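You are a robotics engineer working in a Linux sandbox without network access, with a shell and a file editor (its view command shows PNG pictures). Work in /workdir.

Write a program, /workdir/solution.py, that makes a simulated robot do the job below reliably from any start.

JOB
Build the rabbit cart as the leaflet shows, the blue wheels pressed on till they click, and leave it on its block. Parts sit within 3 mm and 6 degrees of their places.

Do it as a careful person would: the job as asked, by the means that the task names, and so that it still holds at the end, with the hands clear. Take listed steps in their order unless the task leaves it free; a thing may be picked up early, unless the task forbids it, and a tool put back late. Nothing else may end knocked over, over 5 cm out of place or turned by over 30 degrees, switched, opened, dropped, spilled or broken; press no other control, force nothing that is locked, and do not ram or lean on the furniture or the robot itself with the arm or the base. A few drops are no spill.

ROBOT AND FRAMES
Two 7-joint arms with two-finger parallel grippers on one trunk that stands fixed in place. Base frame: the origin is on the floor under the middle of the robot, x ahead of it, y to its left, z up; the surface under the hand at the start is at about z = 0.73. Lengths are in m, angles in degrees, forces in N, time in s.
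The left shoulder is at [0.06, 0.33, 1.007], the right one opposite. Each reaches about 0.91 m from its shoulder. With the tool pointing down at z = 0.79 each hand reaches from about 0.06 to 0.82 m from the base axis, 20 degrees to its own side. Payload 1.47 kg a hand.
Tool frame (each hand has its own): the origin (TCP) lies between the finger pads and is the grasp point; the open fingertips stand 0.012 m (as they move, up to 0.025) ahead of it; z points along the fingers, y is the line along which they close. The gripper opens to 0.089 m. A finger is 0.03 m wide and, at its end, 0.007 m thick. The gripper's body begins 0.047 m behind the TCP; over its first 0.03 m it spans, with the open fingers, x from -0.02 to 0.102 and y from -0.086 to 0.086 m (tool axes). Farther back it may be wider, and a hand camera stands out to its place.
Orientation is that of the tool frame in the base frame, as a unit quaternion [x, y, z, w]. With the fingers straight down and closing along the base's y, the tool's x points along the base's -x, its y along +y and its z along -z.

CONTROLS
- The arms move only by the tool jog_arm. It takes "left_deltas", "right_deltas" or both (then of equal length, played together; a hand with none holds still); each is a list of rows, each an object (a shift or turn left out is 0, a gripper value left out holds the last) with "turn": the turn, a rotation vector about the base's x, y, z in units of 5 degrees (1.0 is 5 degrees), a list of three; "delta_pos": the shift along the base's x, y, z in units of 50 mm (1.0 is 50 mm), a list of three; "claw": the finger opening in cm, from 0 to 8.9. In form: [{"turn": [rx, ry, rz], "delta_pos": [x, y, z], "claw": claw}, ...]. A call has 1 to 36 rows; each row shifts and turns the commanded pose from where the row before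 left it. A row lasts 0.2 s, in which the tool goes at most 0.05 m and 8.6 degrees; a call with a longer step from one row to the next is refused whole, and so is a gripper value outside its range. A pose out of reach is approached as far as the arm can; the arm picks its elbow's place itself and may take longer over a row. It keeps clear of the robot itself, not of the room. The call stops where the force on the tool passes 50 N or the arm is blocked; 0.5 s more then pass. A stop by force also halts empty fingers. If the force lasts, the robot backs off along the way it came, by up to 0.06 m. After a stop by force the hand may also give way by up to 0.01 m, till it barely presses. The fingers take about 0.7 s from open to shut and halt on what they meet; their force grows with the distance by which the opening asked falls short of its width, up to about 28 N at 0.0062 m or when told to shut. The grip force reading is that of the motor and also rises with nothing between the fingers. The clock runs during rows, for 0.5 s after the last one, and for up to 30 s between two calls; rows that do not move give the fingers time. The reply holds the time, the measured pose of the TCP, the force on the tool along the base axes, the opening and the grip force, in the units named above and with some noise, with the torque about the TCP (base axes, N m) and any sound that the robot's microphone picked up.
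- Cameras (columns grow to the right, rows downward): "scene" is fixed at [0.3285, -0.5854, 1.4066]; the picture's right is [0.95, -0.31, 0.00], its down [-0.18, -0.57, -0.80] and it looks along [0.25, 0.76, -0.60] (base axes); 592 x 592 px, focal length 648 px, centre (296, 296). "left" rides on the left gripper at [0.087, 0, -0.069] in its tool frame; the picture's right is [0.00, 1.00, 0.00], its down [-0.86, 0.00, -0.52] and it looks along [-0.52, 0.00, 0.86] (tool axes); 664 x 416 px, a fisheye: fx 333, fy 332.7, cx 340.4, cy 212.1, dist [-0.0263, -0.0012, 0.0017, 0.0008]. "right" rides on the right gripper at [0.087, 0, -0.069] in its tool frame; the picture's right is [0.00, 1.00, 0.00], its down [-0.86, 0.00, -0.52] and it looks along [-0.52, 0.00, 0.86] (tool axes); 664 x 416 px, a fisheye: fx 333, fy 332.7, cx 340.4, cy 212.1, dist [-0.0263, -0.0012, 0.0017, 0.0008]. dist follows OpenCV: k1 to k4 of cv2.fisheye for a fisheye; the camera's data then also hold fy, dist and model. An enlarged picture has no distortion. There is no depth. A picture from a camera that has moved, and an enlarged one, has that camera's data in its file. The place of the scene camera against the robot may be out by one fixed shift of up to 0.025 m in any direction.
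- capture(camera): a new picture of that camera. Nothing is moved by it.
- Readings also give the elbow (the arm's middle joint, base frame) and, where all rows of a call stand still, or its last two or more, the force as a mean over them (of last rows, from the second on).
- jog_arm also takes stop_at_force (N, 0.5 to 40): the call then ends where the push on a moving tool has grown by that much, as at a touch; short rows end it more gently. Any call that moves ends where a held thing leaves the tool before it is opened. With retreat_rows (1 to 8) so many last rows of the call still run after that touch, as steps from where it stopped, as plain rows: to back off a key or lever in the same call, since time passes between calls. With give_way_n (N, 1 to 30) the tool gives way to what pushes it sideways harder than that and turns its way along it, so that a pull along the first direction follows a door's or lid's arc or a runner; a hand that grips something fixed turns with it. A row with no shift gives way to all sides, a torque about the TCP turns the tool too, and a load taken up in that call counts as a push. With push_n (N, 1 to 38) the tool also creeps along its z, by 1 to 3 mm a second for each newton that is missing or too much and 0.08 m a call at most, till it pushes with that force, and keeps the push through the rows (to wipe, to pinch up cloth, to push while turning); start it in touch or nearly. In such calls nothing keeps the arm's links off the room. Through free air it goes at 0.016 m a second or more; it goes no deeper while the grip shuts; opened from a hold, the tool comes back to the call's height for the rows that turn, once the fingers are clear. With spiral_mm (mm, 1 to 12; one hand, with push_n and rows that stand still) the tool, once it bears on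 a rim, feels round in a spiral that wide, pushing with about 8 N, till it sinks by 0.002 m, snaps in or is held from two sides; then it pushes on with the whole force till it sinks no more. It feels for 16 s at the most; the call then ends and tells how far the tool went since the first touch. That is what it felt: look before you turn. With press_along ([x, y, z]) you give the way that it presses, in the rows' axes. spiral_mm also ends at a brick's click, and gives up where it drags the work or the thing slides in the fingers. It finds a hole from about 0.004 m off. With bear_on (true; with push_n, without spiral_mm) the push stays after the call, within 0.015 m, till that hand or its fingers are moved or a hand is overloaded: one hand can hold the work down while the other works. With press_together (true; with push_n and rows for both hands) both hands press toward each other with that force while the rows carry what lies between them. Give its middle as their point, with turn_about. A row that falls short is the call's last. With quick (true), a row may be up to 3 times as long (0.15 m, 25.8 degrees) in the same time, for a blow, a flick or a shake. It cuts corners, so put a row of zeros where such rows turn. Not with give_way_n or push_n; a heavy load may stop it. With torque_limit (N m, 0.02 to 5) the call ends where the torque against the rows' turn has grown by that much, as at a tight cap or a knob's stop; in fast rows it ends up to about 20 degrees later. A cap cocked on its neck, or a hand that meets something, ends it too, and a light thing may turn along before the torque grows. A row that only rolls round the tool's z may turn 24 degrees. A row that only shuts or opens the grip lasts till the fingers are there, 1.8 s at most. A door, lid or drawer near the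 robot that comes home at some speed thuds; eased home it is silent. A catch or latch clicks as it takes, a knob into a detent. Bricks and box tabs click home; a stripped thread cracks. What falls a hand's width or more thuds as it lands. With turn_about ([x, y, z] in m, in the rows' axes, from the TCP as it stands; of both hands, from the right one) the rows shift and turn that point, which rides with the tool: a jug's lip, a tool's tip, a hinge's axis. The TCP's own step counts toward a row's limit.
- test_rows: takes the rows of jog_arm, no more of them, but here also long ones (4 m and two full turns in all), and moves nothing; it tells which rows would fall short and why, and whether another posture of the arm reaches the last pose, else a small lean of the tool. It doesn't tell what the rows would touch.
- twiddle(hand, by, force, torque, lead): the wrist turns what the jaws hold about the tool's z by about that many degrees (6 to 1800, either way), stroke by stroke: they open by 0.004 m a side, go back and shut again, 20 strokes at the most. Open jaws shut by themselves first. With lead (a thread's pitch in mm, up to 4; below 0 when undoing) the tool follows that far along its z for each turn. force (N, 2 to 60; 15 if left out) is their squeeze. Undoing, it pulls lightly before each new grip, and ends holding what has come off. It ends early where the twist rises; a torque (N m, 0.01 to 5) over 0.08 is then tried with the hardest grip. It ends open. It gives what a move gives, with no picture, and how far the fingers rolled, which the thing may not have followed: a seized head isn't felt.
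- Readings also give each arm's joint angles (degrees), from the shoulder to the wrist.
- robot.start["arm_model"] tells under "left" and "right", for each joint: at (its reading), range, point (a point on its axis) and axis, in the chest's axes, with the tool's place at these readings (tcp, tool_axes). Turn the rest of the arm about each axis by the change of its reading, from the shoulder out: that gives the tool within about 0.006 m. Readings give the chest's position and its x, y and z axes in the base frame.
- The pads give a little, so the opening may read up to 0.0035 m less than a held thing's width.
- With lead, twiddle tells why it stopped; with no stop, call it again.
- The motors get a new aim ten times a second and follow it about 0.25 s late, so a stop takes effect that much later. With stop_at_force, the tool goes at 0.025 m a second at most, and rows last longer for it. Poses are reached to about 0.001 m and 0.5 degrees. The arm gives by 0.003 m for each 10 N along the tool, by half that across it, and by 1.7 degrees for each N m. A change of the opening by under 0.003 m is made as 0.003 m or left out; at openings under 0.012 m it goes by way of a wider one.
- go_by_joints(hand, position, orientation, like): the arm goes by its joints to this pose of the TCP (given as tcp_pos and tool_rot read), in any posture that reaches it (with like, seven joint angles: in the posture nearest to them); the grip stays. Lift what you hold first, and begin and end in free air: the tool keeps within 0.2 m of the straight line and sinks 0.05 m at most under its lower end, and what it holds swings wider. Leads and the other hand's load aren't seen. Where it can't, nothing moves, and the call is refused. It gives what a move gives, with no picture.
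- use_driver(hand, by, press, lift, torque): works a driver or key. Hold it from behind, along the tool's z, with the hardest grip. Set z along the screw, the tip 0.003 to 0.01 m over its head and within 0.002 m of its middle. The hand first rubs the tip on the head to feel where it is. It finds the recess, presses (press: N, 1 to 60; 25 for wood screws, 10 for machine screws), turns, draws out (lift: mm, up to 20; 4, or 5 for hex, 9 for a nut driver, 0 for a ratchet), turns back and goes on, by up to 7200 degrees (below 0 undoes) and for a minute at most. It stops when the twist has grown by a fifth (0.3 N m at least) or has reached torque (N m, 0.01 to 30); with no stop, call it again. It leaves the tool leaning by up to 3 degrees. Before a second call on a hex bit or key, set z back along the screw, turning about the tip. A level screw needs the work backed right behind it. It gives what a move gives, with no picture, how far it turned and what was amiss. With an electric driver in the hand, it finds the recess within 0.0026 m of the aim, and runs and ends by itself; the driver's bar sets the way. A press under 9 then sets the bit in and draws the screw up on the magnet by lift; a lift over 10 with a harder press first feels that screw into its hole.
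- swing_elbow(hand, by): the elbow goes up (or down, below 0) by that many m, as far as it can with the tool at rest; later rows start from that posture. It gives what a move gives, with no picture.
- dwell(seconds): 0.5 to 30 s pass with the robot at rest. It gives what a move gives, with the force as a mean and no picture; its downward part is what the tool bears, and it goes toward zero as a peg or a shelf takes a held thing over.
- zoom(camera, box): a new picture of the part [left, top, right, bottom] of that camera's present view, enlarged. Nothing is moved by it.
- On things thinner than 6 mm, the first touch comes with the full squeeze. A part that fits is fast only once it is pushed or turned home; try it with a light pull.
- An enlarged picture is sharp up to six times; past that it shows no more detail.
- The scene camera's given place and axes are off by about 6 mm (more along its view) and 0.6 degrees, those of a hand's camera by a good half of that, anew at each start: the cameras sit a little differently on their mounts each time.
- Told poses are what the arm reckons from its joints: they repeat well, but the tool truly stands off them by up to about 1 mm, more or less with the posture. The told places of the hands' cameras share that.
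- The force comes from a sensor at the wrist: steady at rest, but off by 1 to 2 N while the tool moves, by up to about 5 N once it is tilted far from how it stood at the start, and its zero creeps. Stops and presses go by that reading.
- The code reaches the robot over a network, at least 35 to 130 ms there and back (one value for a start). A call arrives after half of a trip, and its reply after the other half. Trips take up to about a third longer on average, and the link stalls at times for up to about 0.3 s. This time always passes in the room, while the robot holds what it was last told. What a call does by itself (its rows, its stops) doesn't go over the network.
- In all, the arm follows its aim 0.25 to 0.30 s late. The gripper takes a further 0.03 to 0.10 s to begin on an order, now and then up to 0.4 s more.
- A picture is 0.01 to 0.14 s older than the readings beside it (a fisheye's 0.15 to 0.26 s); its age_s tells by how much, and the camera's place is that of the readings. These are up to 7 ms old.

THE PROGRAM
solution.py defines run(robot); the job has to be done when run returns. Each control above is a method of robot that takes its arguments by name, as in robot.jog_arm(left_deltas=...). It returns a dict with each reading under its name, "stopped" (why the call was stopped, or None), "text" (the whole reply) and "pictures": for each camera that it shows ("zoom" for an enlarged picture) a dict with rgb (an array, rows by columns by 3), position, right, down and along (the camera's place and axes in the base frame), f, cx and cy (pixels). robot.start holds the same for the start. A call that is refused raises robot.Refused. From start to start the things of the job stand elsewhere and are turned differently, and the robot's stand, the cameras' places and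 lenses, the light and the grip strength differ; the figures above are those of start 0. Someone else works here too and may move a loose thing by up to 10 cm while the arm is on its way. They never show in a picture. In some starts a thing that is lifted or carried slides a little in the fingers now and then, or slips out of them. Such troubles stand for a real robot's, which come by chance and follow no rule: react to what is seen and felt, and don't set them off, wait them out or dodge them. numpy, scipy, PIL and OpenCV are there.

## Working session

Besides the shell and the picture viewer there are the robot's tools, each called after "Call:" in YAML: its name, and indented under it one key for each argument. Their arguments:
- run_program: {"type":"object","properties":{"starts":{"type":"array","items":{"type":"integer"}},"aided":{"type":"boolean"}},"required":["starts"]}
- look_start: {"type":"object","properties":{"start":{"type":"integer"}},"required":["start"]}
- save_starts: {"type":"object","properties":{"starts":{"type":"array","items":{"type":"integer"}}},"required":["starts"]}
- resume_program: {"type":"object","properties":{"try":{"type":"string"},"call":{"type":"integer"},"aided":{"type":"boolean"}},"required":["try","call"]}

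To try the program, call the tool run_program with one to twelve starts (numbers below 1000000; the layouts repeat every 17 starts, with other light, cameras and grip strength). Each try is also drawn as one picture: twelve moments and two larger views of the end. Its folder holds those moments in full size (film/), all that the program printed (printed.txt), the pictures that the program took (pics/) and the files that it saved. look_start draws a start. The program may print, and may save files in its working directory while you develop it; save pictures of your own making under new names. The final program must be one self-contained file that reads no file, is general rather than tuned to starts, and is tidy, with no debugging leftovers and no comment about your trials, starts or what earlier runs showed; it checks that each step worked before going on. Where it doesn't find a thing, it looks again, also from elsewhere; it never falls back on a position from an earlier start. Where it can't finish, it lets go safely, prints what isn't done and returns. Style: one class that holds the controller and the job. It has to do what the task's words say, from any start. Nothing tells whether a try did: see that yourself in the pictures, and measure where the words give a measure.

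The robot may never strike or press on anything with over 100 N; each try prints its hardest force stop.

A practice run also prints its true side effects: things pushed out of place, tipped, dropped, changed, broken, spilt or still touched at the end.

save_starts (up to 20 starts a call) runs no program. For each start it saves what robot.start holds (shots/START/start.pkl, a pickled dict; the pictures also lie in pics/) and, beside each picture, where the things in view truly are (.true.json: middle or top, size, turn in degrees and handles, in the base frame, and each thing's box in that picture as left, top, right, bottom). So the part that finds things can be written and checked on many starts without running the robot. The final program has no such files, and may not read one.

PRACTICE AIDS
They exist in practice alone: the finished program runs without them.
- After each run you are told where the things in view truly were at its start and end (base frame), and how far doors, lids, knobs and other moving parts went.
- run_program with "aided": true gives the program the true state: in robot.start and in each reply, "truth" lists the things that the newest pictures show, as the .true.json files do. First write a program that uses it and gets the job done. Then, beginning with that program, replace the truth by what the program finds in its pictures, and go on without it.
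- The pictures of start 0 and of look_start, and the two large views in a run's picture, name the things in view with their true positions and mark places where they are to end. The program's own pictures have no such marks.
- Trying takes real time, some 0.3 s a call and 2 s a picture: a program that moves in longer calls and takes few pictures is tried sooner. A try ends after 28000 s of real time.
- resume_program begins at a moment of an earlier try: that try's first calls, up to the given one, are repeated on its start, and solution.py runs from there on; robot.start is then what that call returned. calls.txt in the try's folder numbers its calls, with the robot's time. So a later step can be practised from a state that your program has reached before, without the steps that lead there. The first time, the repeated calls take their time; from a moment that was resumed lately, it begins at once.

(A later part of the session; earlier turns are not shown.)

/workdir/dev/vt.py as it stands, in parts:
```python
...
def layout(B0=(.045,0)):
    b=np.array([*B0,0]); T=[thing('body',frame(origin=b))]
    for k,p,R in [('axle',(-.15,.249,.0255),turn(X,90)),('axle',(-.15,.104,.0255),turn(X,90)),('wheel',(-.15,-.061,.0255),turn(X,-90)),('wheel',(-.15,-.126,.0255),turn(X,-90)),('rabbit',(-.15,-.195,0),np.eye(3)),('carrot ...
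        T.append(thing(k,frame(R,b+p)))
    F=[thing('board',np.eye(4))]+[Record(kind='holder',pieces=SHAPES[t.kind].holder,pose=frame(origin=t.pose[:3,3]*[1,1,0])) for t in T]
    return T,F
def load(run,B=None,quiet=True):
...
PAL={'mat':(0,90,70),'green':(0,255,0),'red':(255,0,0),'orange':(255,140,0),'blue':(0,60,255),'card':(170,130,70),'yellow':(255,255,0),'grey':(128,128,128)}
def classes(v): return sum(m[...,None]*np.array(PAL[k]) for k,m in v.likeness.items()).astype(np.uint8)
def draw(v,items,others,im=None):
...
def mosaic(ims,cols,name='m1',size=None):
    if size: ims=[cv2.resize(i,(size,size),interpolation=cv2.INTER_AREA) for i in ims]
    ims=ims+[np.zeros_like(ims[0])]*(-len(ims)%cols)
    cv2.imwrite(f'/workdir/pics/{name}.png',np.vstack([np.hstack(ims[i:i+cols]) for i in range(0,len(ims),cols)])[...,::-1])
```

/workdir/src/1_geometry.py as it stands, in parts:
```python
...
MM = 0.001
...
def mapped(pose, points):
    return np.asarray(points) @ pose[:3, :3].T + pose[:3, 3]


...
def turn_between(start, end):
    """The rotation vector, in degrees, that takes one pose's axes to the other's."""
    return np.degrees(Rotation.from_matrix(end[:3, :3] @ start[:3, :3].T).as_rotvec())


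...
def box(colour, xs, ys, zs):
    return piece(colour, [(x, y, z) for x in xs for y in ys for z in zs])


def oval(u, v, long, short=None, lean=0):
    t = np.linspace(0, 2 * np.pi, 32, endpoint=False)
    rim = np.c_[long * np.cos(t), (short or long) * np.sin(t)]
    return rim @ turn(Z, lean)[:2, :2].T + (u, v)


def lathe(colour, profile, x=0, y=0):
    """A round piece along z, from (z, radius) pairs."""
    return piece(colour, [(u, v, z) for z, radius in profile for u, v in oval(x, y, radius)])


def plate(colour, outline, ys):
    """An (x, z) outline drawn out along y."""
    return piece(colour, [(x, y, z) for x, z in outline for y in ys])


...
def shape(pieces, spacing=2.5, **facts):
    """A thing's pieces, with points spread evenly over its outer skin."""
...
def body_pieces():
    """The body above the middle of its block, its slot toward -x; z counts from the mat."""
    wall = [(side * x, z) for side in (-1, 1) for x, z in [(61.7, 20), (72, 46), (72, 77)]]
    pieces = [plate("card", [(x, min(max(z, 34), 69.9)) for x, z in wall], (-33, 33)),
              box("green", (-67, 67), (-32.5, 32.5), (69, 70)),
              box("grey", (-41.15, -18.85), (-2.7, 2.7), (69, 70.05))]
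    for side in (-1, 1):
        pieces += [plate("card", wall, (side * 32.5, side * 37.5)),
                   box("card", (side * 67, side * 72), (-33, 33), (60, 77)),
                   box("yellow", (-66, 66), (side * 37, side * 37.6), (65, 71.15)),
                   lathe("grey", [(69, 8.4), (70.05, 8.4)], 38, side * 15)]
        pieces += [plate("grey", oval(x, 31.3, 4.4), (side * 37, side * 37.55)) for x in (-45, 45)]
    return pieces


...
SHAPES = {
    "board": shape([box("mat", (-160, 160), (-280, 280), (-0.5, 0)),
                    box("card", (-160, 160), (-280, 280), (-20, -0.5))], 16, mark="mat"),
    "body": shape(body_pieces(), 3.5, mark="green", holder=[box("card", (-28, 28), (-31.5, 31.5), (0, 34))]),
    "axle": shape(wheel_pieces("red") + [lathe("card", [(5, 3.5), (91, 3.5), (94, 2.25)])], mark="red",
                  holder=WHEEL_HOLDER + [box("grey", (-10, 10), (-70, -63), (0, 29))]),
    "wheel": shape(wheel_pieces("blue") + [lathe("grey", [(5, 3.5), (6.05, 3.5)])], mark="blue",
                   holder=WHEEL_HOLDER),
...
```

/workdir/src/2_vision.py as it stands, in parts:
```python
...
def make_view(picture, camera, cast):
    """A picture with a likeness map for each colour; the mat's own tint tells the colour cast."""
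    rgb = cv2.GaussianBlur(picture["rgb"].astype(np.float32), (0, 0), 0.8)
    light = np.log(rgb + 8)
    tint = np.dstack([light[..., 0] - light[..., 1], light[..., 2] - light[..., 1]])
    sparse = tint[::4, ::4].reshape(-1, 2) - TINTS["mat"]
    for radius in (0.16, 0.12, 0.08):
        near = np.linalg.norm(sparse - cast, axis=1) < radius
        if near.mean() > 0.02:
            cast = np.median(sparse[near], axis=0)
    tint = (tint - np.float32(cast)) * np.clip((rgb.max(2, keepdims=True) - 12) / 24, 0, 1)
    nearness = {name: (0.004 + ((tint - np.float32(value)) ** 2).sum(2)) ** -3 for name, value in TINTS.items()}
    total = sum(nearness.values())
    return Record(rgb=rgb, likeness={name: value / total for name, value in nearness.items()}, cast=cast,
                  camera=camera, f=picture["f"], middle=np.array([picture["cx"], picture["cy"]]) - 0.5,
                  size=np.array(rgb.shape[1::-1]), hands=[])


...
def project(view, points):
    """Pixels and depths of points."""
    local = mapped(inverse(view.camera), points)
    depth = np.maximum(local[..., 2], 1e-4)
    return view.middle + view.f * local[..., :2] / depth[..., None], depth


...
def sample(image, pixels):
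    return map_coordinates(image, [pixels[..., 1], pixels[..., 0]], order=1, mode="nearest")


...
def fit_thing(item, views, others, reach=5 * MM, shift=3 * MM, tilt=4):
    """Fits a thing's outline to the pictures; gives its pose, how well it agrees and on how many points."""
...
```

```bash
cd /workdir; cat dev/base.py; cat dev/ik.py; cat dev/mosaic.py
```

```text
import pickle
import numpy as np
from scipy.spatial.transform import Rotation as Rot

def rot(axis, deg):
    return Rot.from_rotvec(np.radians(deg)*np.asarray(axis, float)).as_matrix()
X,Y,Z=np.eye(3)
def tool(az, tilt=0., pitch=0.):
    """tool x at azimuth az, leaning by tilt so that the camera comes on top; then pitch about base y"""
    x=np.array([np.cos(np.radians(az)),np.sin(np.radians(az)),0.]); z=-Z; y=np.cross(z,x)
    R=np.stack([x,y,z],1)
    return rot(Y,-pitch)@R@rot(Y,tilt)

class Dev:
    def __init__(s, robot):
        s.robot=robot; s.r=robot.start; s.log=[]
    def pose(s,h):
        return np.array(s.r[h+'_tcp_pos']), Rot.from_quat(s.r[h+'_tool_rot']).as_matrix()
    def upd(s,r):
        s.r={**s.r, **r}; return r
    def rows(s,h,p,R,step=0.04,turn=7.,claw=None,n=None):
        p0,R0=s.pose(h)
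        p=p0 if p is None else np.asarray(p,float); R=R0 if R is None else R
        d=p-p0; w=np.degrees(Rot.from_matrix(R@R0.T).as_rotvec())
        n=n or max(1,int(np.ceil(max(np.linalg.norm(d)/step,np.linalg.norm(w)/turn))))
        rows=[{'delta_pos':list(d/n/0.05),'turn':list(w/n/5)} for _ in range(n)]
        if claw is not None: rows[0]['claw']=claw*100
        return rows
    def move(s,h,p=None,R=None,step=0.04,turn=7.,claw=None,n=None,quiet=False,**kw):
        rows=s.rows(h,p,R,step,turn,claw,n)
        for i in range(0,len(rows),36):
            r=s.upd(s.robot.jog_arm(**{h+'_deltas':rows[i:i+36]},**kw))
            if r['stopped']: break
        if not quiet: s.say(h,p,R)
        return r
    def say(s,h,p=None,R=None):
        q,Q=s.pose(h); r=s.r
        print(h,'t',r['clock'],'p',q,'err',None if p is None else np.round((q-p)*1000,1),None if R is None else np.round(np.degrees(Rot.from_matrix(Q@R.T).as_rotvec()),2),'F',r[h+'_force'],'T',r[h+'_wrist_torque'],'w',r[h+'_width'],r[h+'_gripper_force'],'J',r[h+'_joint angles'],'STOP',r['stopped'])
    def claw(s,h,w):
        r=s.upd(s.robot.jog_arm(**{h+'_deltas':[{'claw':w*100}]})); s.say(h); return r
    def joints(s,h,p,R,like=None):
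        kw={} if like is None else {'like':like}
        r=s.upd(s.robot.go_by_joints(hand=h,position=list(p),orientation=list(Rot.from_matrix(R).as_quat()),**kw)); s.say(h,p,R); return r
    def keep(s,tag,cam,pic,r):
        s.log.append(dict(tag=tag,cam=cam,pic=pic,read={k:v for k,v in s.r.items() if k not in('pictures','arm_model')}))
        from PIL import Image
        Image.fromarray(pic['rgb']).save('v_%s.png'%tag)
        return pic
    def cap(s,cam,tag):
        r=s.upd(s.robot.capture(camera=cam)); return s.keep(tag,cam,r['pictures'][cam],r)
    def pix(s,h,P):
        p,R=s.pose(h)
        c=p+R@np.array([.087,0,-.069]); C=R@np.array([[0,1,0],[-.856,0,-.517],[-.517,0,.856]]).T
        v=C.T@(np.asarray(P)-c); rr=np.hypot(v[0],v[1]); th=np.arctan2(rr,v[2]); td=th*(1-.0263*th**2)
        return np.array([340.4+333*td*v[0]/rr,212.1+333*td*v[1]/rr]), np.linalg.norm(v)
    def zoom(s,h,P,size,tag):
        u,d=s.pix(h,P); a=min(333*size/d/2,207)
        u=np.clip(u,a,[664-a,416-a])
        r=s.upd(s.robot.zoom(camera=h,box=[int(u[0]-a),int(u[1]-a),int(u[0]+a),int(u[1]+a)])); return s.keep(tag,h,r['pictures']['zoom'],r)
    def szoom(s,P,size,tag):
        c=s.robot.start['pictures']['scene']; v=np.asarray(P)-c['position']; d=v@c['along']
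        u=np.array([c['cx']+c['f']*(v@c['right'])/d,c['cy']+c['f']*(v@c['down'])/d]); a=c['f']*size/d/2
        u=np.clip(u,a,592-a)
        r=s.upd(s.robot.zoom(camera='scene',box=[int(u[0]-a),int(u[1]-a),int(u[0]+a),int(u[1]+a)])); return s.keep(tag,'scene',r['pictures']['zoom'],r)
    def save(s):
        pickle.dump(s.log,open('log.pkl','wb'))

class Dev2(Dev):
    """keeps the commanded pose"""
    def __init__(s,robot):
        super().__init__(robot); s.cmd={h:s.pose(h) for h in('left','right')}
        np.set_printoptions(precision=4,suppress=True,linewidth=250)
    def mk(s,h,p,R,step,turn,n=None):
        p0,R0=s.cmd[h]; p=p0 if p is None else np.asarray(p,float); R=R0 if R is None else R
        d=p-p0; w=np.degrees(Rot.from_matrix(R@R0.T).as_rotvec())
        n=n or max(1,int(np.ceil(max(np.linalg.norm(d)/step,np.linalg.norm(w)/turn))))
        s.cmd[h]=(p,R)
        return [{'delta_pos':list(d/n/0.05),'turn':list(w/n/5)} for _ in range(n)]
    def go(s,h,p=None,R=None,step=.04,turn=7.,claw=None,still=2,tag='',**kw):
        rows=s.mk(h,p,R,step,turn)+[{}]*still
        if claw is not None: rows[0]['claw']=claw*100
        for i in range(0,len(rows),36):
            r=s.upd(s.robot.jog_arm(**{h+'_deltas':rows[i:i+36]},**kw))
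            if r['stopped']: break
        s.tell(h,tag,r)
        if r['stopped']: s.cmd[h]=s.pose(h)
        return r
    def both(s,dl,dr,n=1,still=2,tag='',**kw):
        L=s.mk('left',s.cmd['left'][0]+dl,None,1,1,n)+[{}]*still; R=s.mk('right',s.cmd['right'][0]+dr,None,1,1,n)+[{}]*still
        r=s.upd(s.robot.jog_arm(left_deltas=L,right_deltas=R,**kw)); s.tell('left',tag,r); s.tell('right',tag,r); return r
    def tell(s,h,tag,r):
        q,Q=s.pose(h); p,R=s.cmd[h]
        extra={k:v for k,v in r.items() if not k.startswith(('left_','right_','chest')) and k not in('text','clock','pictures','truth','stopped') and 'joints allow' not in k}
        print(tag,h[0],'t',r.get('clock'),q,'e',np.round((q-p)*1000,1),np.round(np.degrees(Rot.from_matrix(Q@R.T).as_rotvec()),1),'F',s.r[h+'_force'],'w',s.r[h+'_width'],s.r[h+'_gripper_force'],r['stopped'] or '',extra or '')
    def grip(s,h,w,tag='grip'):
        r=s.upd(s.robot.jog_arm(**{h+'_deltas':[{'claw':w*100},{},{}]})); s.tell(h,tag,r); return r
    def truth(s,*names):
        r=s.robot.capture(camera='scene')
        for t in r.get('truth',[]):
            if any(n in t['name'] for n in names): print('   TRUTH',t['name'],t['centre'],t['yaw'],t['tilt'])

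def resumed(robot):
    d=Dev2.__new__(Dev2); d.robot=robot; d.log=[]; d.r=robot.dwell(seconds=.5); d.cmd={h:d.pose(h) for h in('left','right')}
    np.set_printoptions(precision=4,suppress=True,linewidth=250)
    return d
import pickle,numpy as np
from scipy.spatial.transform import Rotation as Rot
from scipy.optimize import least_squares
import sys; sys.path.insert(0,'/workdir/dev')
from base import *
st=pickle.load(open('/workdir/shots/0/start.pkl','rb'))
def fk(h,q):
    m=st['arm_model'][h]; R=np.eye(3); t=np.zeros(3)
    for a,p,ax,qq in zip(m['at'],m['point'],m['axis'],q):
        Ri=Rot.from_rotvec(np.radians(qq-a)*np.array(ax)/np.linalg.norm(ax)).as_matrix(); p=np.array(p)
        t=t+R@(p-Ri@p); R=R@Ri
    return R@np.array(m['tcp'])+t+[0,0,1.007], R@np.array(m['tool_axes']).T
def ik(h,p,R,q0=None):
    m=st['arm_model'][h]; lo,hi=np.array(m['range']).T
    q0=np.array([15,35,0,85,40,70,-90.]) if q0 is None else q0
    def res(q):
        P,Q=fk(h,q); return np.r_[(P-p)*1000,np.degrees(Rot.from_matrix(Q@R.T).as_rotvec())*5,(q-q0)*.002]
    o=least_squares(res,q0,bounds=(lo,hi)); return o.x,np.linalg.norm(o.fun[:6])
if __name__=='__main__':
    np.set_printoptions(precision=0,suppress=True,linewidth=200)
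    for B in ([.76,0],[.76,-.1],[.76,.05],[.56,-.1],[.56,.05],[.66,-.1]):
        B=np.array([*B,0]); print('B',B*1000)
        for name,h,p,az,tilt in [('rear L','left',[.045,.06,.785],-90,45),('rear L pre','left',[.045,.16,.82],-90,45),('rear R','right',[.045,-.06,.785],90,45),('rear R pre','right',[.045,-.12,.83],90,45),('pick outer','left',[-.15,.27,.78],-90,45),('pick blue','right',[-.15,-.14,.78],90,45),('carrot','right',[.038,.015,.88],90,0),('carrot25','right',[.038,.015,.88],25,30),('carrotpick','right',[.015,-.24,.81],25,30),('rabbit','right',[-.03,0,.89],180,0),('rabbit0','right',[-.03,0,.89],0,0)]:
            out=[]
            for pitch in (0,15,30):
                q,e=ik(h,B+p,tool(az,tilt,pitch)); out.append('%5.1f %-38s'%(e,q))
            print('  %-11s'%name,*out)
import sys
from PIL import Image, ImageDraw
out=sys.argv[1]; cols=int(sys.argv[2]); fs=sys.argv[3:]
ims=[Image.open(f).convert('RGB') for f in fs]
w=max(i.width for i in ims); h=max(i.height for i in ims)
M=Image.new('RGB',(w*cols,h*((len(ims)+cols-1)//cols)))
for k,(f,i) in enumerate(zip(fs,ims)):
    ImageDraw.Draw(i).text((3,3),f.split('/')[-1],fill=(255,255,0))
    M.paste(i,((k%cols)*w,(k//cols)*h))
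M.save(out); print(M.size)
```

View /workdir/start0/pics/000_scene.png

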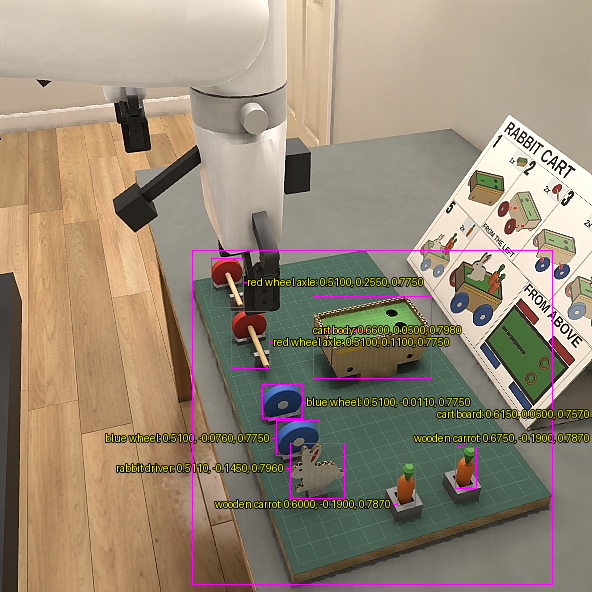

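```bash
cd /workdir; cat dev/e14.py; ls runs/016_start0; cat dev/e4.py; cat dev/e9.py; cat dev/e10.py; python -c "
import pickle
s=pickle.load(open('shots/0/start.pkl','rb'))
print(s.keys()); print(s['arm_model']); print(s['text'])
"
```

```text
def run(robot):
    d=Dev2(robot); d.tell=lambda *a:None
    d.keep=lambda tag,cam,pic,r:(d.log.append(dict(tag=tag,cam=cam,pic=pic,read={k:v for k,v in d.r.items() if k not in('pictures','arm_model')})),pic)[1]
    try:
        for h,R in(('right',tool(90,40)),('left',tool(-90,40))):
            d.upd(robot.go_by_joints(hand=h,position=[.5,.25 if h=='left' else -.3,1.0],orientation=list(Rot.from_matrix(R).as_quat()),like=[15,35,0,85,40,70,-90] if h=='right' else [-15,35,0,85,-40,70,90])); d.cmd[h]=d.pose(h)
        T=robot.capture(camera='right')['truth']+robot.capture(camera='left')['truth']
        B=np.array([t['centre'] for t in T if t['name']=='cart body'][0])*[1,1,0]; print('B',B)
        def full(h,tag):
            r=d.upd(robot.zoom(camera=h,box=[0,0,664,416])); p=d.keep(tag,h,r['pictures']['zoom'],r); return p
        d.go('left',B+[-.13,.02,1.02],tool(0,31)); p=full('left','Ltop'); print(p['rgb'].shape,p['f'],p['cx'],p['cy'],p.get('fy'),p.get('model'))
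        d.go('left',B+[-.12,.22,.92],tool(-90,45),claw=.04); full('left','Lmid'); d.zoom('left',d.pose('left')[0]+d.pose('left')[1]@[0,0,.01],.1,'Lfing')
        d.go('left',B+[-.15,.27,.84],tool(-90,40),claw=.064); d.zoom('left',B+[-.15,.21,.775],.18,'Laxle')
        d.go('left',B+[-.1,.2,.9]); d.go('left',B+[-.02,.15,.80],tool(-90,40,10)); d.zoom('left',B+[0,.05,.79],.2,'Lbody')
        d.go('left',B+[-.12,.1,.92],tool(-90,60)); d.go('left',B+[-.15,-.02,.88]); d.zoom('left',B+[-.15,-.17,.79],.16,'Lrab')
        d.go('left',B+[-.15,.25,1.0])
        d.go('right',B+[-.12,-.25,.92],tool(90,45),claw=.04); full('right','Rmid'); d.zoom('right',d.pose('right')[0]+d.pose('right')[1]@[0,0,.01],.1,'Rfing')
        d.go('right',B+[-.12,-.33,.88],tool(90,60),claw=.089); d.zoom('right',B+[-.09,-.2,.79],.25,'Rrab')
        d.go('right',B+[-.12,-.2,.93],tool(90,30));d.go('right',B+[-.03,-.12,.82],tool(90,30,10),claw=.064); d.zoom('right',B+[0,-.03,.79],.2,'Rbody')
        d.go('right',B+[-.12,-.12,.9]);d.go('right',B+[-.15,-.13,.88],tool(90,20)); d.zoom('right',B+[-.15,-.1,.775],.16,'Rblue')
    finally:
        d.log.append(dict(tag='B',B=B)); d.save()
calls.txt
film
film.png
log.pkl
pics
printed.txt
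solution.py
def run(robot):
    d=Dev2(robot)
    try:
        B=np.array([.66,.05,0]); T=40
        RL=tool(-90,T); RR=tool(90,T); g=np.array([.0093,0,.0178])
        d.go('right',[.5,-.2,1.0],RR)
        for k,(wy,hx) in enumerate([(.249,.045),(.104,-.045)]):
            W=B+[-.15,wy,.7755]; P=W-RL@g
            d.go('left',P+[0,0,.13],RL,claw=.064)
            d.go('left',P+[0,0,.04]); d.zoom('left',W+[0,-.04,0],.13,'pre%d'%k)
            d.go('left',P,step=.015,stop_at_force=6); d.zoom('left',W+[0,-.04,0],.13,'at%d'%k)
            d.grip('left',0); d.zoom('left',W+[0,-.04,0],.13,'grip%d'%k)
            d.go('left',P+[0,0,.06],step=.02); d.zoom('left',W+[0,-.04,.06],.13,'held%d'%k)
            H=B+[hx,.0375,.7813]; W=H+[0,.094+.006,0]; P=W-RL@g
            d.go('left',P+[0,.01,.06]); d.go('left',P+[0,.01,0],step=.02); d.go('left',P)
            d.zoom('left',H+[0,.04,0],.16,'front%d'%k); d.zoom('left',H,.04,'tip%d'%k); d.truth('axle','body')
            d.go('left',P+[0,-.015,0],step=.004,stop_at_force=4,tag='in1'); d.zoom('left',H+[0,.04,0],.16,'in1_%d'%k)
            d.go('left',P+[0,-.07,0],step=.005,stop_at_force=4,tag='in2')
            d.go('left',P+[0,-.085,0],step=.003,stop_at_force=4,tag='in3')
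            d.go('left',P+[0,-.092,0],step=.003,stop_at_force=4,tag='in4'); d.zoom('left',H+[0,.0,0],.16,'in4_%d'%k);d.truth('axle','body')
            if k==0:
                d.grip('left',.064); d.go('left',P+[0,-.06,.05],step=.02); d.truth('axle','body')
        W=B+[-.15,-.061,.7755]; P=W-RR@g
        d.go('right',P+[0,0,.13],RR,claw=.064)
        d.go('right',P+[0,0,.04]); d.zoom('right',W,.1,'bpre')
        d.go('right',P,step=.015,stop_at_force=6); d.grip('right',0)
        d.go('right',P+[0,0,.08],step=.02); d.zoom('right',W+[0,0,.08],.08,'bheld'); d.truth('blue','rabbit')
        W=B+[-.045,-.0375-.011-.006-.006,.7813]; P=W-RR@g
        d.go('right',P+[0,-.02,.08]); d.go('right',P+[0,-.02,0],step=.02); d.zoom('right',W,.1,'bfront0'); d.go('right',P,step=.01); d.zoom('right',W,.1,'bfront')
        d.szoom(B+[0,0,.85],.4,'sc')
        for i in range(5): d.go('right',P+[0,.004+.002*i,0],tag='on',still=3)
        d.zoom('right',W,.1,'bon')
        for i in range(9):
            r=d.both(np.array([0,-.001,0]),np.array([0,.001,0]),still=3,tag='press')
            if 'click' in r['text']: print(r['text'][-300:]); break
        d.zoom('right',W,.1,'bon2');d.truth('axle','body','blue')
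    finally:
        d.save()
def run(robot):
    d=Dev2(robot)
    try:
        B=np.array([.66,.05,0])
        Rb=B+[-.149,-.195,.795]; C1=B+[-.06,-.24,.79]; C2=B+[.015,-.24,.79]
        RR=tool(90,70)
        d.go('right',[.5,-.3,.95],tool(90,30)); d.go('right',Rb+[0,-.14,.04],RR)
        d.zoom('right',Rb,.13,'rab1'); d.zoom('right',Rb+[0,0,-.03],.06,'rab1t'); d.zoom('right',Rb+[0,.03,-.04],.25,'rab1g')
        d.go('right',C1+[0.03,-.12,.04],RR)
        d.zoom('right',C1,.11,'car1'); d.zoom('right',C1+[.03,.03,-.04],.25,'car1g')
        d.go('right',C1+[0.0,-.12,.14],tool(90,20))
        RD=tool(180)
        d.go('right',Rb+[0,0,.15],RD,claw=.03); d.zoom('right',Rb,.13,'rab2');d.zoom('right',Rb+[0,0,-.04],.25,'rab2g')
        P=B+[-.15,-.195,.812]
        d.go('right',P+[0,0,.06]); d.zoom('right',Rb,.13,'rab3')
        d.go('right',P,step=.015,stop_at_force=5); d.zoom('right',Rb,.13,'rab4'); d.grip('right',0)
        d.go('right',P+[0,0,.03],step=.01);d.go('right',P+[0,0,.10],step=.02); d.zoom('right',Rb+[0,0,.1],.13,'rab5'); d.cap('right','rab5c'); d.truth('rabbit')
        P=B+[-.03,0,.812+.05]
        d.go('right',P+[0,0,.05])
        d.go('left',B+[-.03,.16,.86],tool(-90,65))
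        d.go('right',P+[0,0,.028],step=.01)
        S=B+[-.03,0,.82]
        d.zoom('left',S+[0,0,.03],.14,'Lr1'); d.zoom('left',S,.05,'Lr1z'); d.zoom('left',S+[0,0,-.03],.3,'Lr1g'); d.zoom('right',S,.06,'Rr1'); d.zoom('right',S,.2,'Rr1g')
        d.go('right',P+[0,0,.012],step=.002,stop_at_force=3); d.zoom('left',S,.05,'Lr2z'); d.truth('rabbit','body')
        d.go('right',P+[0,0,-.003],step=.002,stop_at_force=6); d.zoom('left',S,.05,'Lr3z'); d.truth('rabbit','body')
    finally:
        d.save()
def run(robot):
    d=resumed(robot)
    try:
        B=np.array([.66,.05,0])
        p=d.pose('right')[0]
        d.go('right',p+[0,0,-.004],step=.001,stop_at_force=10,still=3); d.grip('right',.03); d.go('right',p+[0,0,.1],step=.02); d.truth('rabbit','body')
        RC=tool(45,30)
        d.go('right',B+[-.05,-.2,.97])
        for k,(C,H) in enumerate([(B+[.015,-.24,0],B+[.038,.015,0]),(B+[-.06,-.24,0],B+[.038,-.015,0])]):
            G=C+[0,0,.797]; P=G-RC@[.004,0,.014]
            d.go('right',P+[0,0,.12],RC,claw=.04); d.go('right',P+[0,0,.05]); d.zoom('right',G,.1,'cpre%d'%k)
            d.go('right',P,step=.01,stop_at_force=5); d.zoom('right',G,.1,'cat%d'%k); d.grip('right',0)
            d.go('right',P+[0,0,.03],step=.01); d.go('right',P+[0,0,.13],step=.02); d.zoom('right',G+[0,0,.12],.1,'cheld%d'%k); d.truth('carrot')
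            P=P-C+H+[0,0,.07]
            d.go('right',P+[0,0,.05]); 
            if k==0: d.go('left',B+[.03,.16,.86],tool(-90,65))
            d.go('right',P+[0,0,.008],step=.01)
            d.zoom('left',H+[0,0,.85],.12,'Lc%d'%k); d.zoom('left',H+[0,0,.8],.3,'Lcg%d'%k); d.zoom('right',H+[0,0,.84],.1,'Rc%d'%k); d.zoom('right',H+[0,0,.8],.3,'Rcg%d'%k); d.szoom(B+[0,0,.87],.25,'S%d'%k)
            d.go('right',P+[0,0,-.05],step=.003,stop_at_force=3); d.zoom('left',H+[0,0,.85],.12,'Ld%d'%k); d.truth('carrot','body'); d.szoom(B+[0,0,.87],.25,'Sd%d'%k)
            p=d.pose('right')[0]
            for i in range(1,5 if k==0 else 1): d.go('right',p+[0,0,-.0015*i],still=3)
            d.truth('carrot','body')
            d.grip('right',.03); d.go('right',p-RC[:,2]*.02+[0,0,.04],step=.01); d.go('right',p+[0,0,.12]); d.zoom('left',H+[0,0,.85],.12,'Le%d'%k); d.truth('carrot','body','rabbit')
    finally:
        d.save()
dict_keys(['stopped', 'text', 'clock', 'left_tcp_pos', 'left_tool_rot', 'left_force', 'left_wrist_torque', 'left_width', 'left_gripper_force', 'left_joint angles', 'left_elbow', 'right_tcp_pos', 'right_tool_rot', 'right_force', 'right_wrist_torque', 'right_width', 'right_gripper_force', 'right_joint angles', 'right_elbow', 'chest position', 'chest axes', 'pictures', 'arm_model'])
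{'left': {'at': [66.72, -37.34, -38.31, 125.68, -22.13, 85.66, -143.62], 'range': [[-175.0, 175.0], [-116.0, 118.0], [-175.0, 175.0], [-3.0, 181.0], [-175.0, 175.0], [-95.0, 178.0], [-175.0, 175.0]], 'point': [[0.06, 0.33, 0.0], [0.06, 0.33, 0.0], [-0.0102, 0.4932, 0.233], [0.0326, 0.476, 0.2579], [0.3293, 0.2937, 0.3031], [0.3293, 0.2937, 0.3031], [0.3904, 0.2487, 0.206]], 'axis': [[0.0, 0.0, -1.0], [0.9186, 0.3953, 0.0], [0.2397, -0.5571, -0.7951], [0.5259, 0.7629, -0.376], [-0.8027, 0.5913, 0.0771], [0.5931, 0.8051, -0.0004], [0.0014, -0.0005, 1.0]], 'slides': [False, False, False, False, False, False, False], 'tcp': [0.3902, 0.2488, 0.0562], 'tool_axes': [[-1.0, -0.0001, 0.0014], [-0.0001, 1.0, 0.0005], [-0.0014, 0.0005, -1.0]]}, 'right': {'at': [26.8, -3.93, 4.13, 107.9, 0.29, 76.04, -149.17], 'range': [[-175.0, 175.0], [-116.0, 118.0], [-175.0, 175.0], [-3.0, 181.0], [-175.0, 175.0], [-95.0, 178.0], [-175.0, 175.0]], 'point': [[0.06, -0.33, 0.0], [0.06, -0.33, 0.0], [0.0421, -0.3391, 0.2923], [0.087, -0.3121, 0.2959], [0.3882, -0.1317, 0.2884], [0.3882, -0.1317, 0.2884], [0.4534, -0.0928, 0.1913]], 'axis': [[0.0, 0.0, 1.0], [-0.4509, 0.8926, 0.0], [-0.0612, -0.0309, 0.9976], [-0.5139, 0.8578, -0.0049], [0.8331, 0.4977, -0.2416], [-0.5129, 0.8585, 0.0], [-0.0002, -0.0002, -1.0]], 'slides': [False, False, False, False, False, False, False], 'tcp': [0.4534, -0.0928, 0.0415], 'tool_axes': [[-1.0, -0.0005, 0.0002], [-0.0005, 1.0, -0.0002], [-0.0002, -0.0002, -1.0]]}}
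clock: 0.0
left_tcp_pos: [0.3901, 0.2489, 1.063]
left_tool_rot: [0.0, 1.0, 0.0, -0.001]
left_force: [0.0, 0.0, 0.0]
left_wrist_torque: [0.0, 0.0, 0.0]
left_width: 0.0888
left_gripper_force: 0.0
left_joint angles: [66.7, -37.3, -38.3, 125.7, -22.1, 85.7, -143.6]
left_elbow: [0.0321, 0.4761, 1.265]
right_tcp_pos: [0.4536, -0.0925, 1.0485]
right_tool_rot: [0.0, 1.0, 0.0, 0.0]
right_force: [0.0, 0.0, 0.0]
right_wrist_torque: [0.0, 0.0, 0.0]
right_width: 0.0888
right_gripper_force: 0.1
right_joint angles: [26.8, -3.9, 4.1, 107.9, 0.3, 76.0, -149.2]
right_elbow: [0.0872, -0.3122, 1.303]
chest position: [0.0002, -0.0002, 1.0069]
chest axes: [[1.0, 0.0004, 0.0], [-0.0004, 1.0, 0.0], [0.0, 0.0, 1.0]]
```

```bash
cd /workdir; cat > dev/t2.py <<'E'
exec(open('/workdir/dev/vt.py').read())
T,F=layout()
ims=[]
for s in (0,2,5,7,10,13,14,16):
    V=load(f'016_start{s}')
    b=T[0].pose
    def px(tag,P):
        v=V[tag]; u=project(v,mapped(b,np.array(P)*MM))[0]
        return np.array([sample(v.rgb[...,k],u[None])[0] for k in range(3)]).round().astype(int)
    v=V['Lmid']; mat=np.median(v.rgb[v.likeness['mat']>.9],0).astype(int); lo=np.percentile(v.rgb[v.likeness['mat']>.9][:,1],2)
    v=V['Lbody']; matb=np.median(v.rgb[v.likeness['mat']>.9],0).astype(int)
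    print(s,'mat',mat,int(lo),'deck',px('Lmid',[0,0,70]),'hole',px('Lmid',[38,15,70]),'slot',px('Lmid',[-30,0,70]),'| mat',matb,'wall',px('Lbody',[0,37.5,45]),'side',px('Lbody',[45,37.5,31.3]),px('Lbody',[-45,37.5,31.3]),'Rwall',px('Rbody',[0,-37.5,45]),'side',px('Rbody',[45,-37.5,31.3]))
    if s in(0,5): ims+=[V[t].raw for t in('Lmid','Lbody','Lrab')]
mosaic(ims,3,size=560)
E
python dev/t2.py
```

```text
0 mat [53 74 64] 49 deck [ 83 133  69] hole [ 6 16  4] slot [41 71 34] | mat [68 94 81] wall [120 104  72] side [33 29 20] [9 6 3] Rwall [94 81 55] side [28 21 10]
2 mat [68 91 77] 59 deck [106 162  83] hole [10 22  8] slot [49 83 35] | mat [ 89 119 100] wall [135 117  79] side [35 29 20] [15 13  6] Rwall [112  94  60] side [43 32 16]
5 mat [62 85 71] 55 deck [ 97 152  76] hole [ 6 17  3] slot [51 87 38] | mat [ 85 116  97] wall [123 107  72] side [24 20 11] [13 10  5] Rwall [97 88 58] side [27 22  8]
7 mat [60 86 81] 57 deck [ 93 153  87] hole [ 8 23  7] slot [ 74 119  70] | mat [ 72 104  97] wall [137 123  92] side [41 36 29] [12 10  6] Rwall [91 83 59] side [37 31 19]
10 mat [61 84 72] 54 deck [ 93 150  78] hole [ 9 18  8] slot [50 85 40] | mat [70 97 83] wall [127 110  75] side [32 26 18] [8 5 3] Rwall [95 84 56] side [36 28 17]
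13 mat [68 95 88] 66 deck [105 169  94] hole [13 24 11] slot [50 80 45] | mat [71 99 91] wall [148 127  93] side [39 34 26] [11  7  4] Rwall [94 86 62] side [33 28 16]
14 mat [63 88 78] 55 deck [ 97 157  84] hole [ 8 15  7] slot [55 83 47] | mat [ 84 116 103] wall [130 113  81] side [38 31 24] [8 6 3] Rwall [94 88 63] side [34 30 18]
16 mat [61 84 76] 52 deck [ 95 151  82] hole [ 4 10  3] slot [55 86 47] | mat [ 72 100  90] wall [120 105  75] side [34 29 21] [7 5 2] Rwall [84 74 51] side [33 27 16]
```

View /workdir/pics/m1.png

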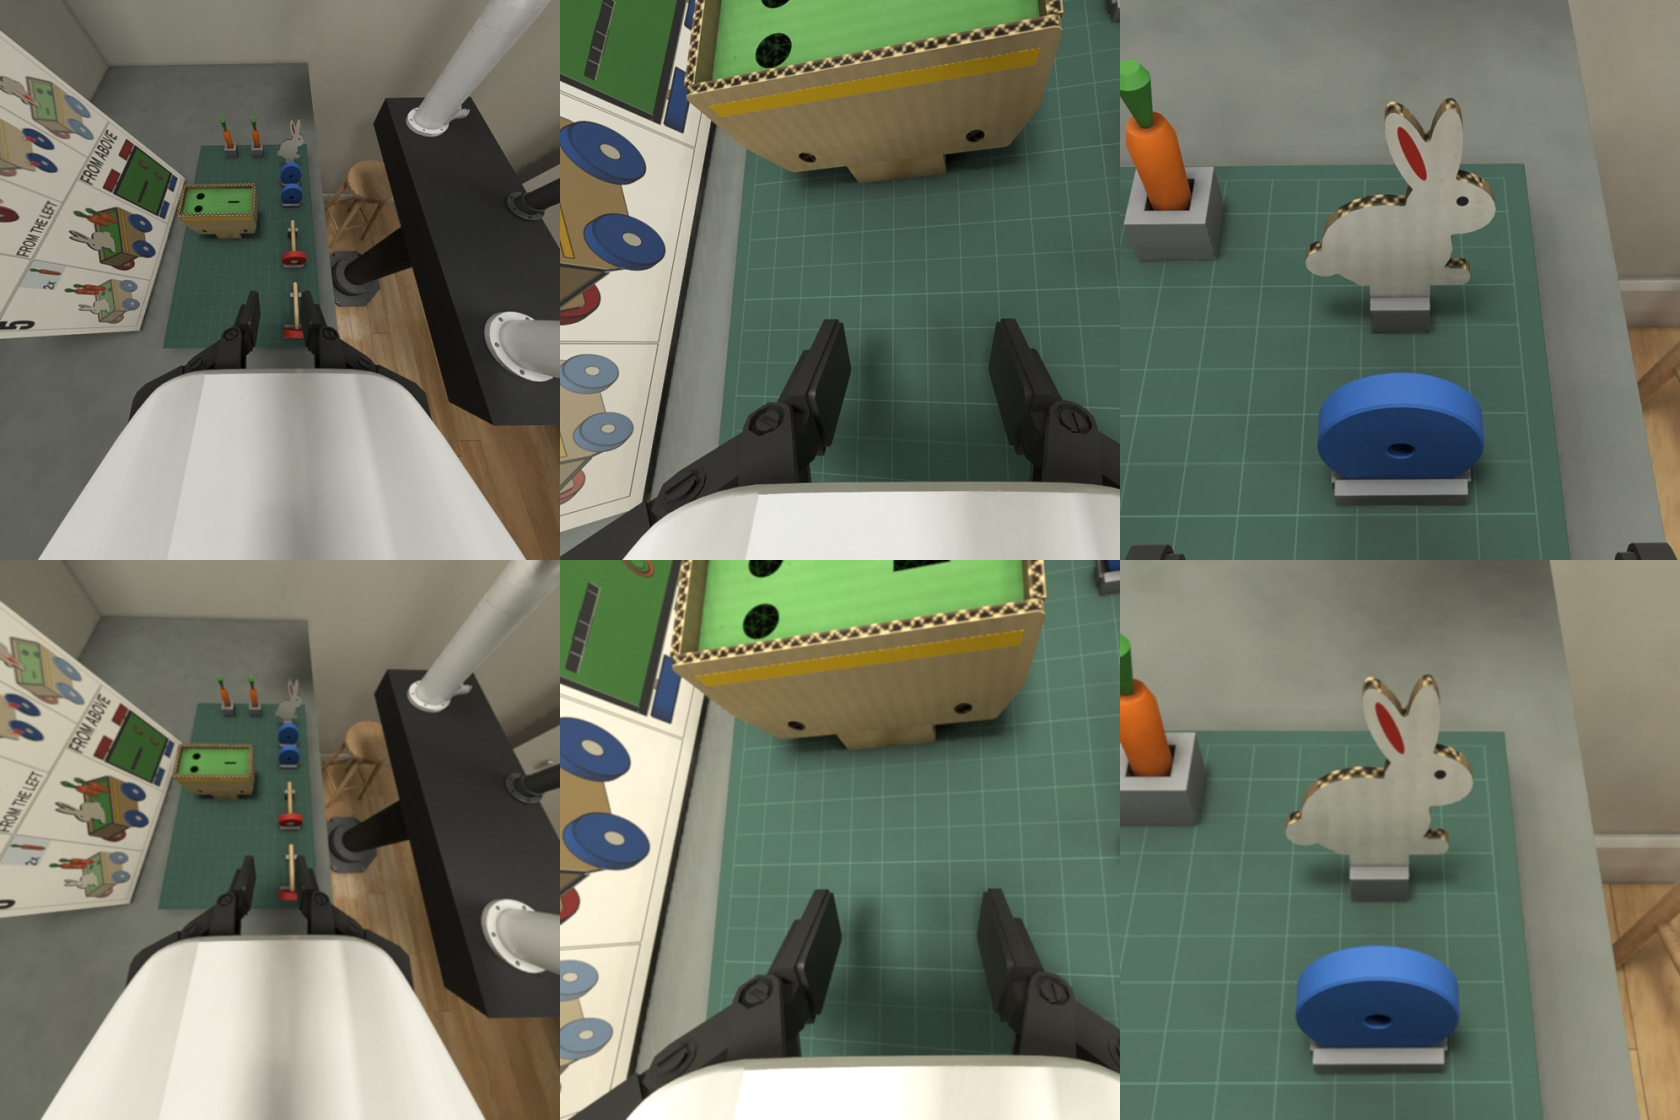

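```bash
cd /workdir; python - <<'E'
import re
p='src/2_vision.py'; s=open(p).read()
s=s.replace('''    return Record(rgb=rgb, likeness={name: value / total for name, value in nearness.items()}, cast=cast,
                  camera=camera, f=picture["f"], middle=np.array([picture["cx"], picture["cy"]]) - 0.5,
                  size=np.array(rgb.shape[1::-1]), hands=[])''','''    likeness = {name: value / total for name, value in nearness.items()}
    likeness["dark"] = 4 - light.max(2)
    return Record(rgb=rgb, likeness=likeness, cast=cast, camera=camera, f=picture["f"], hands=[],
                  middle=np.array([picture["cx"], picture["cy"]]) - 0.5, size=np.array(rgb.shape[1::-1]))''')
open(p,'w').write(s)
p='src/1_geometry.py'; s=open(p).read()
s=s.replace('box("grey", (-41.15','box("dark", (-41.15').replace('lathe("grey", [(69, 8.4)','lathe("dark", [(69, 8.4)').replace('plate("grey", oval(x, 31.3','plate("dark", oval(x, 31.3').replace('lathe("grey", [(5, 3.5), (6.05','lathe("dark", [(5, 3.5), (6.05')
open(p,'w').write(s)
p='dev/vt.py'; s=open(p).read()
s=s.replace("for k,m in v.likeness.items())","for k,m in v.likeness.items() if k in PAL)")
open(p,'w').write(s)
E
cat > dev/t3.py <<'E'
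exec(open('/workdir/dev/vt.py').read())
ims=[]
for s in (0,5,14):
    T,F=layout(); V=load(f'016_start{s}'); vs=[v for t,v in V.items() if v.ok and 'fing' not in t]
    for t in T:
        t0=time.time(); p,a,n=fit_thing(t,vs,[x for x in T if x is not t]+F)
        c=SHAPES[t.kind].centre
        print(s,t.kind,'d',1000*(mapped(p,c)-mapped(t.pose,c)),turn_between(t.pose,p),'%.2f %d %.1fs'%(a,n,time.time()-t0)); t.pose=p
    if s==0: ims+=[draw(V[t],T,T+F) for t in('Laxle','Lbody','Lrab','Rrab','Rbody','Rblue')]
mosaic(ims,3)
E
python dev/t3.py
```

```text
0 body d [ 0.22  0.16 -0.12] [0.06 0.01 0.02] 0.82 1842 0.5s
0 axle d [0.09 0.16 2.04] [ 0.    0.47 -0.01] 0.79 276 0.3s
0 axle d [ 0.04  0.76 -0.68] [ 1.89 -0.55 -0.21] 0.90 206 0.3s
0 wheel d [0.32 0.51 0.55] [ 0.79  0.12 -0.04] 0.85 175 0.3s
0 wheel d [0.34 0.5  0.69] [ 0.66  0.39 -0.02] 0.75 288 0.3s
0 rabbit d [ 0.07  0.21 -0.15] [ 0.18 -0.24  0.12] 0.76 669 0.5s
0 carrot d [0.18 0.22 0.07] [-0.02  0.07  0.96] 0.97 160 0.3s
0 carrot d [-0.04  0.    0.44] [-0.01 -0.13  0.08] 0.98 82 0.3s
5 body d [ 0.13  0.16 -0.12] [ 0.05 -0.03 -0.01] 0.80 1848 0.5s
5 axle d [-0.05  0.08  0.89] [ 0.08 -0.78 -0.02] 0.77 263 0.3s
5 axle d [ 0.11  0.77 -0.55] [ 1.76 -0.5  -0.15] 0.90 224 0.3s
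5 wheel d [ 0.29 -0.04  0.78] [-0.51  0.04  0.01] 0.82 176 0.3s
5 wheel d [0.35 0.55 0.83] [ 0.71 -3.87 -0.03] 0.76 278 0.3s
5 rabbit d [ 0.07  0.21 -0.09] [ 0.2  -0.23  0.16] 0.73 667 0.5s
5 carrot d [0.15 0.24 0.11] [-0.11  0.15 -0.63] 0.96 127 0.3s
5 carrot d [-0.31 -0.16  0.95] [ 0.25 -0.4   0.1 ] 0.99 86 0.2s
14 body d [ 0.17  0.16 -0.12] [0.08 0.01 0.01] 0.78 2057 0.6s
14 axle d [-0.09  0.1   0.71] [ 0.13  0.63 -0.04] 0.79 306 0.3s
14 axle d [-0.05  0.73 -0.32] [ 1.43  0.01 -0.34] 0.91 253 0.3s
14 wheel d [0.26 0.69 0.54] [ 1.27  0.11 -0.01] 0.84 198 0.3s
14 wheel d [0.24 0.63 0.74] [ 0.98  0.2  -0.09] 0.79 308 0.3s
14 rabbit d [ 0.08  0.18 -0.16] [ 0.16 -0.17  0.16] 0.75 696 0.6s
14 carrot d [0.19 0.3  0.1 ] [0.1  0.02 1.23] 0.98 168 0.3s
14 carrot d [0.15 0.16 0.33] [ 0.1  -0.28 -0.07] 0.96 103 0.3s
```

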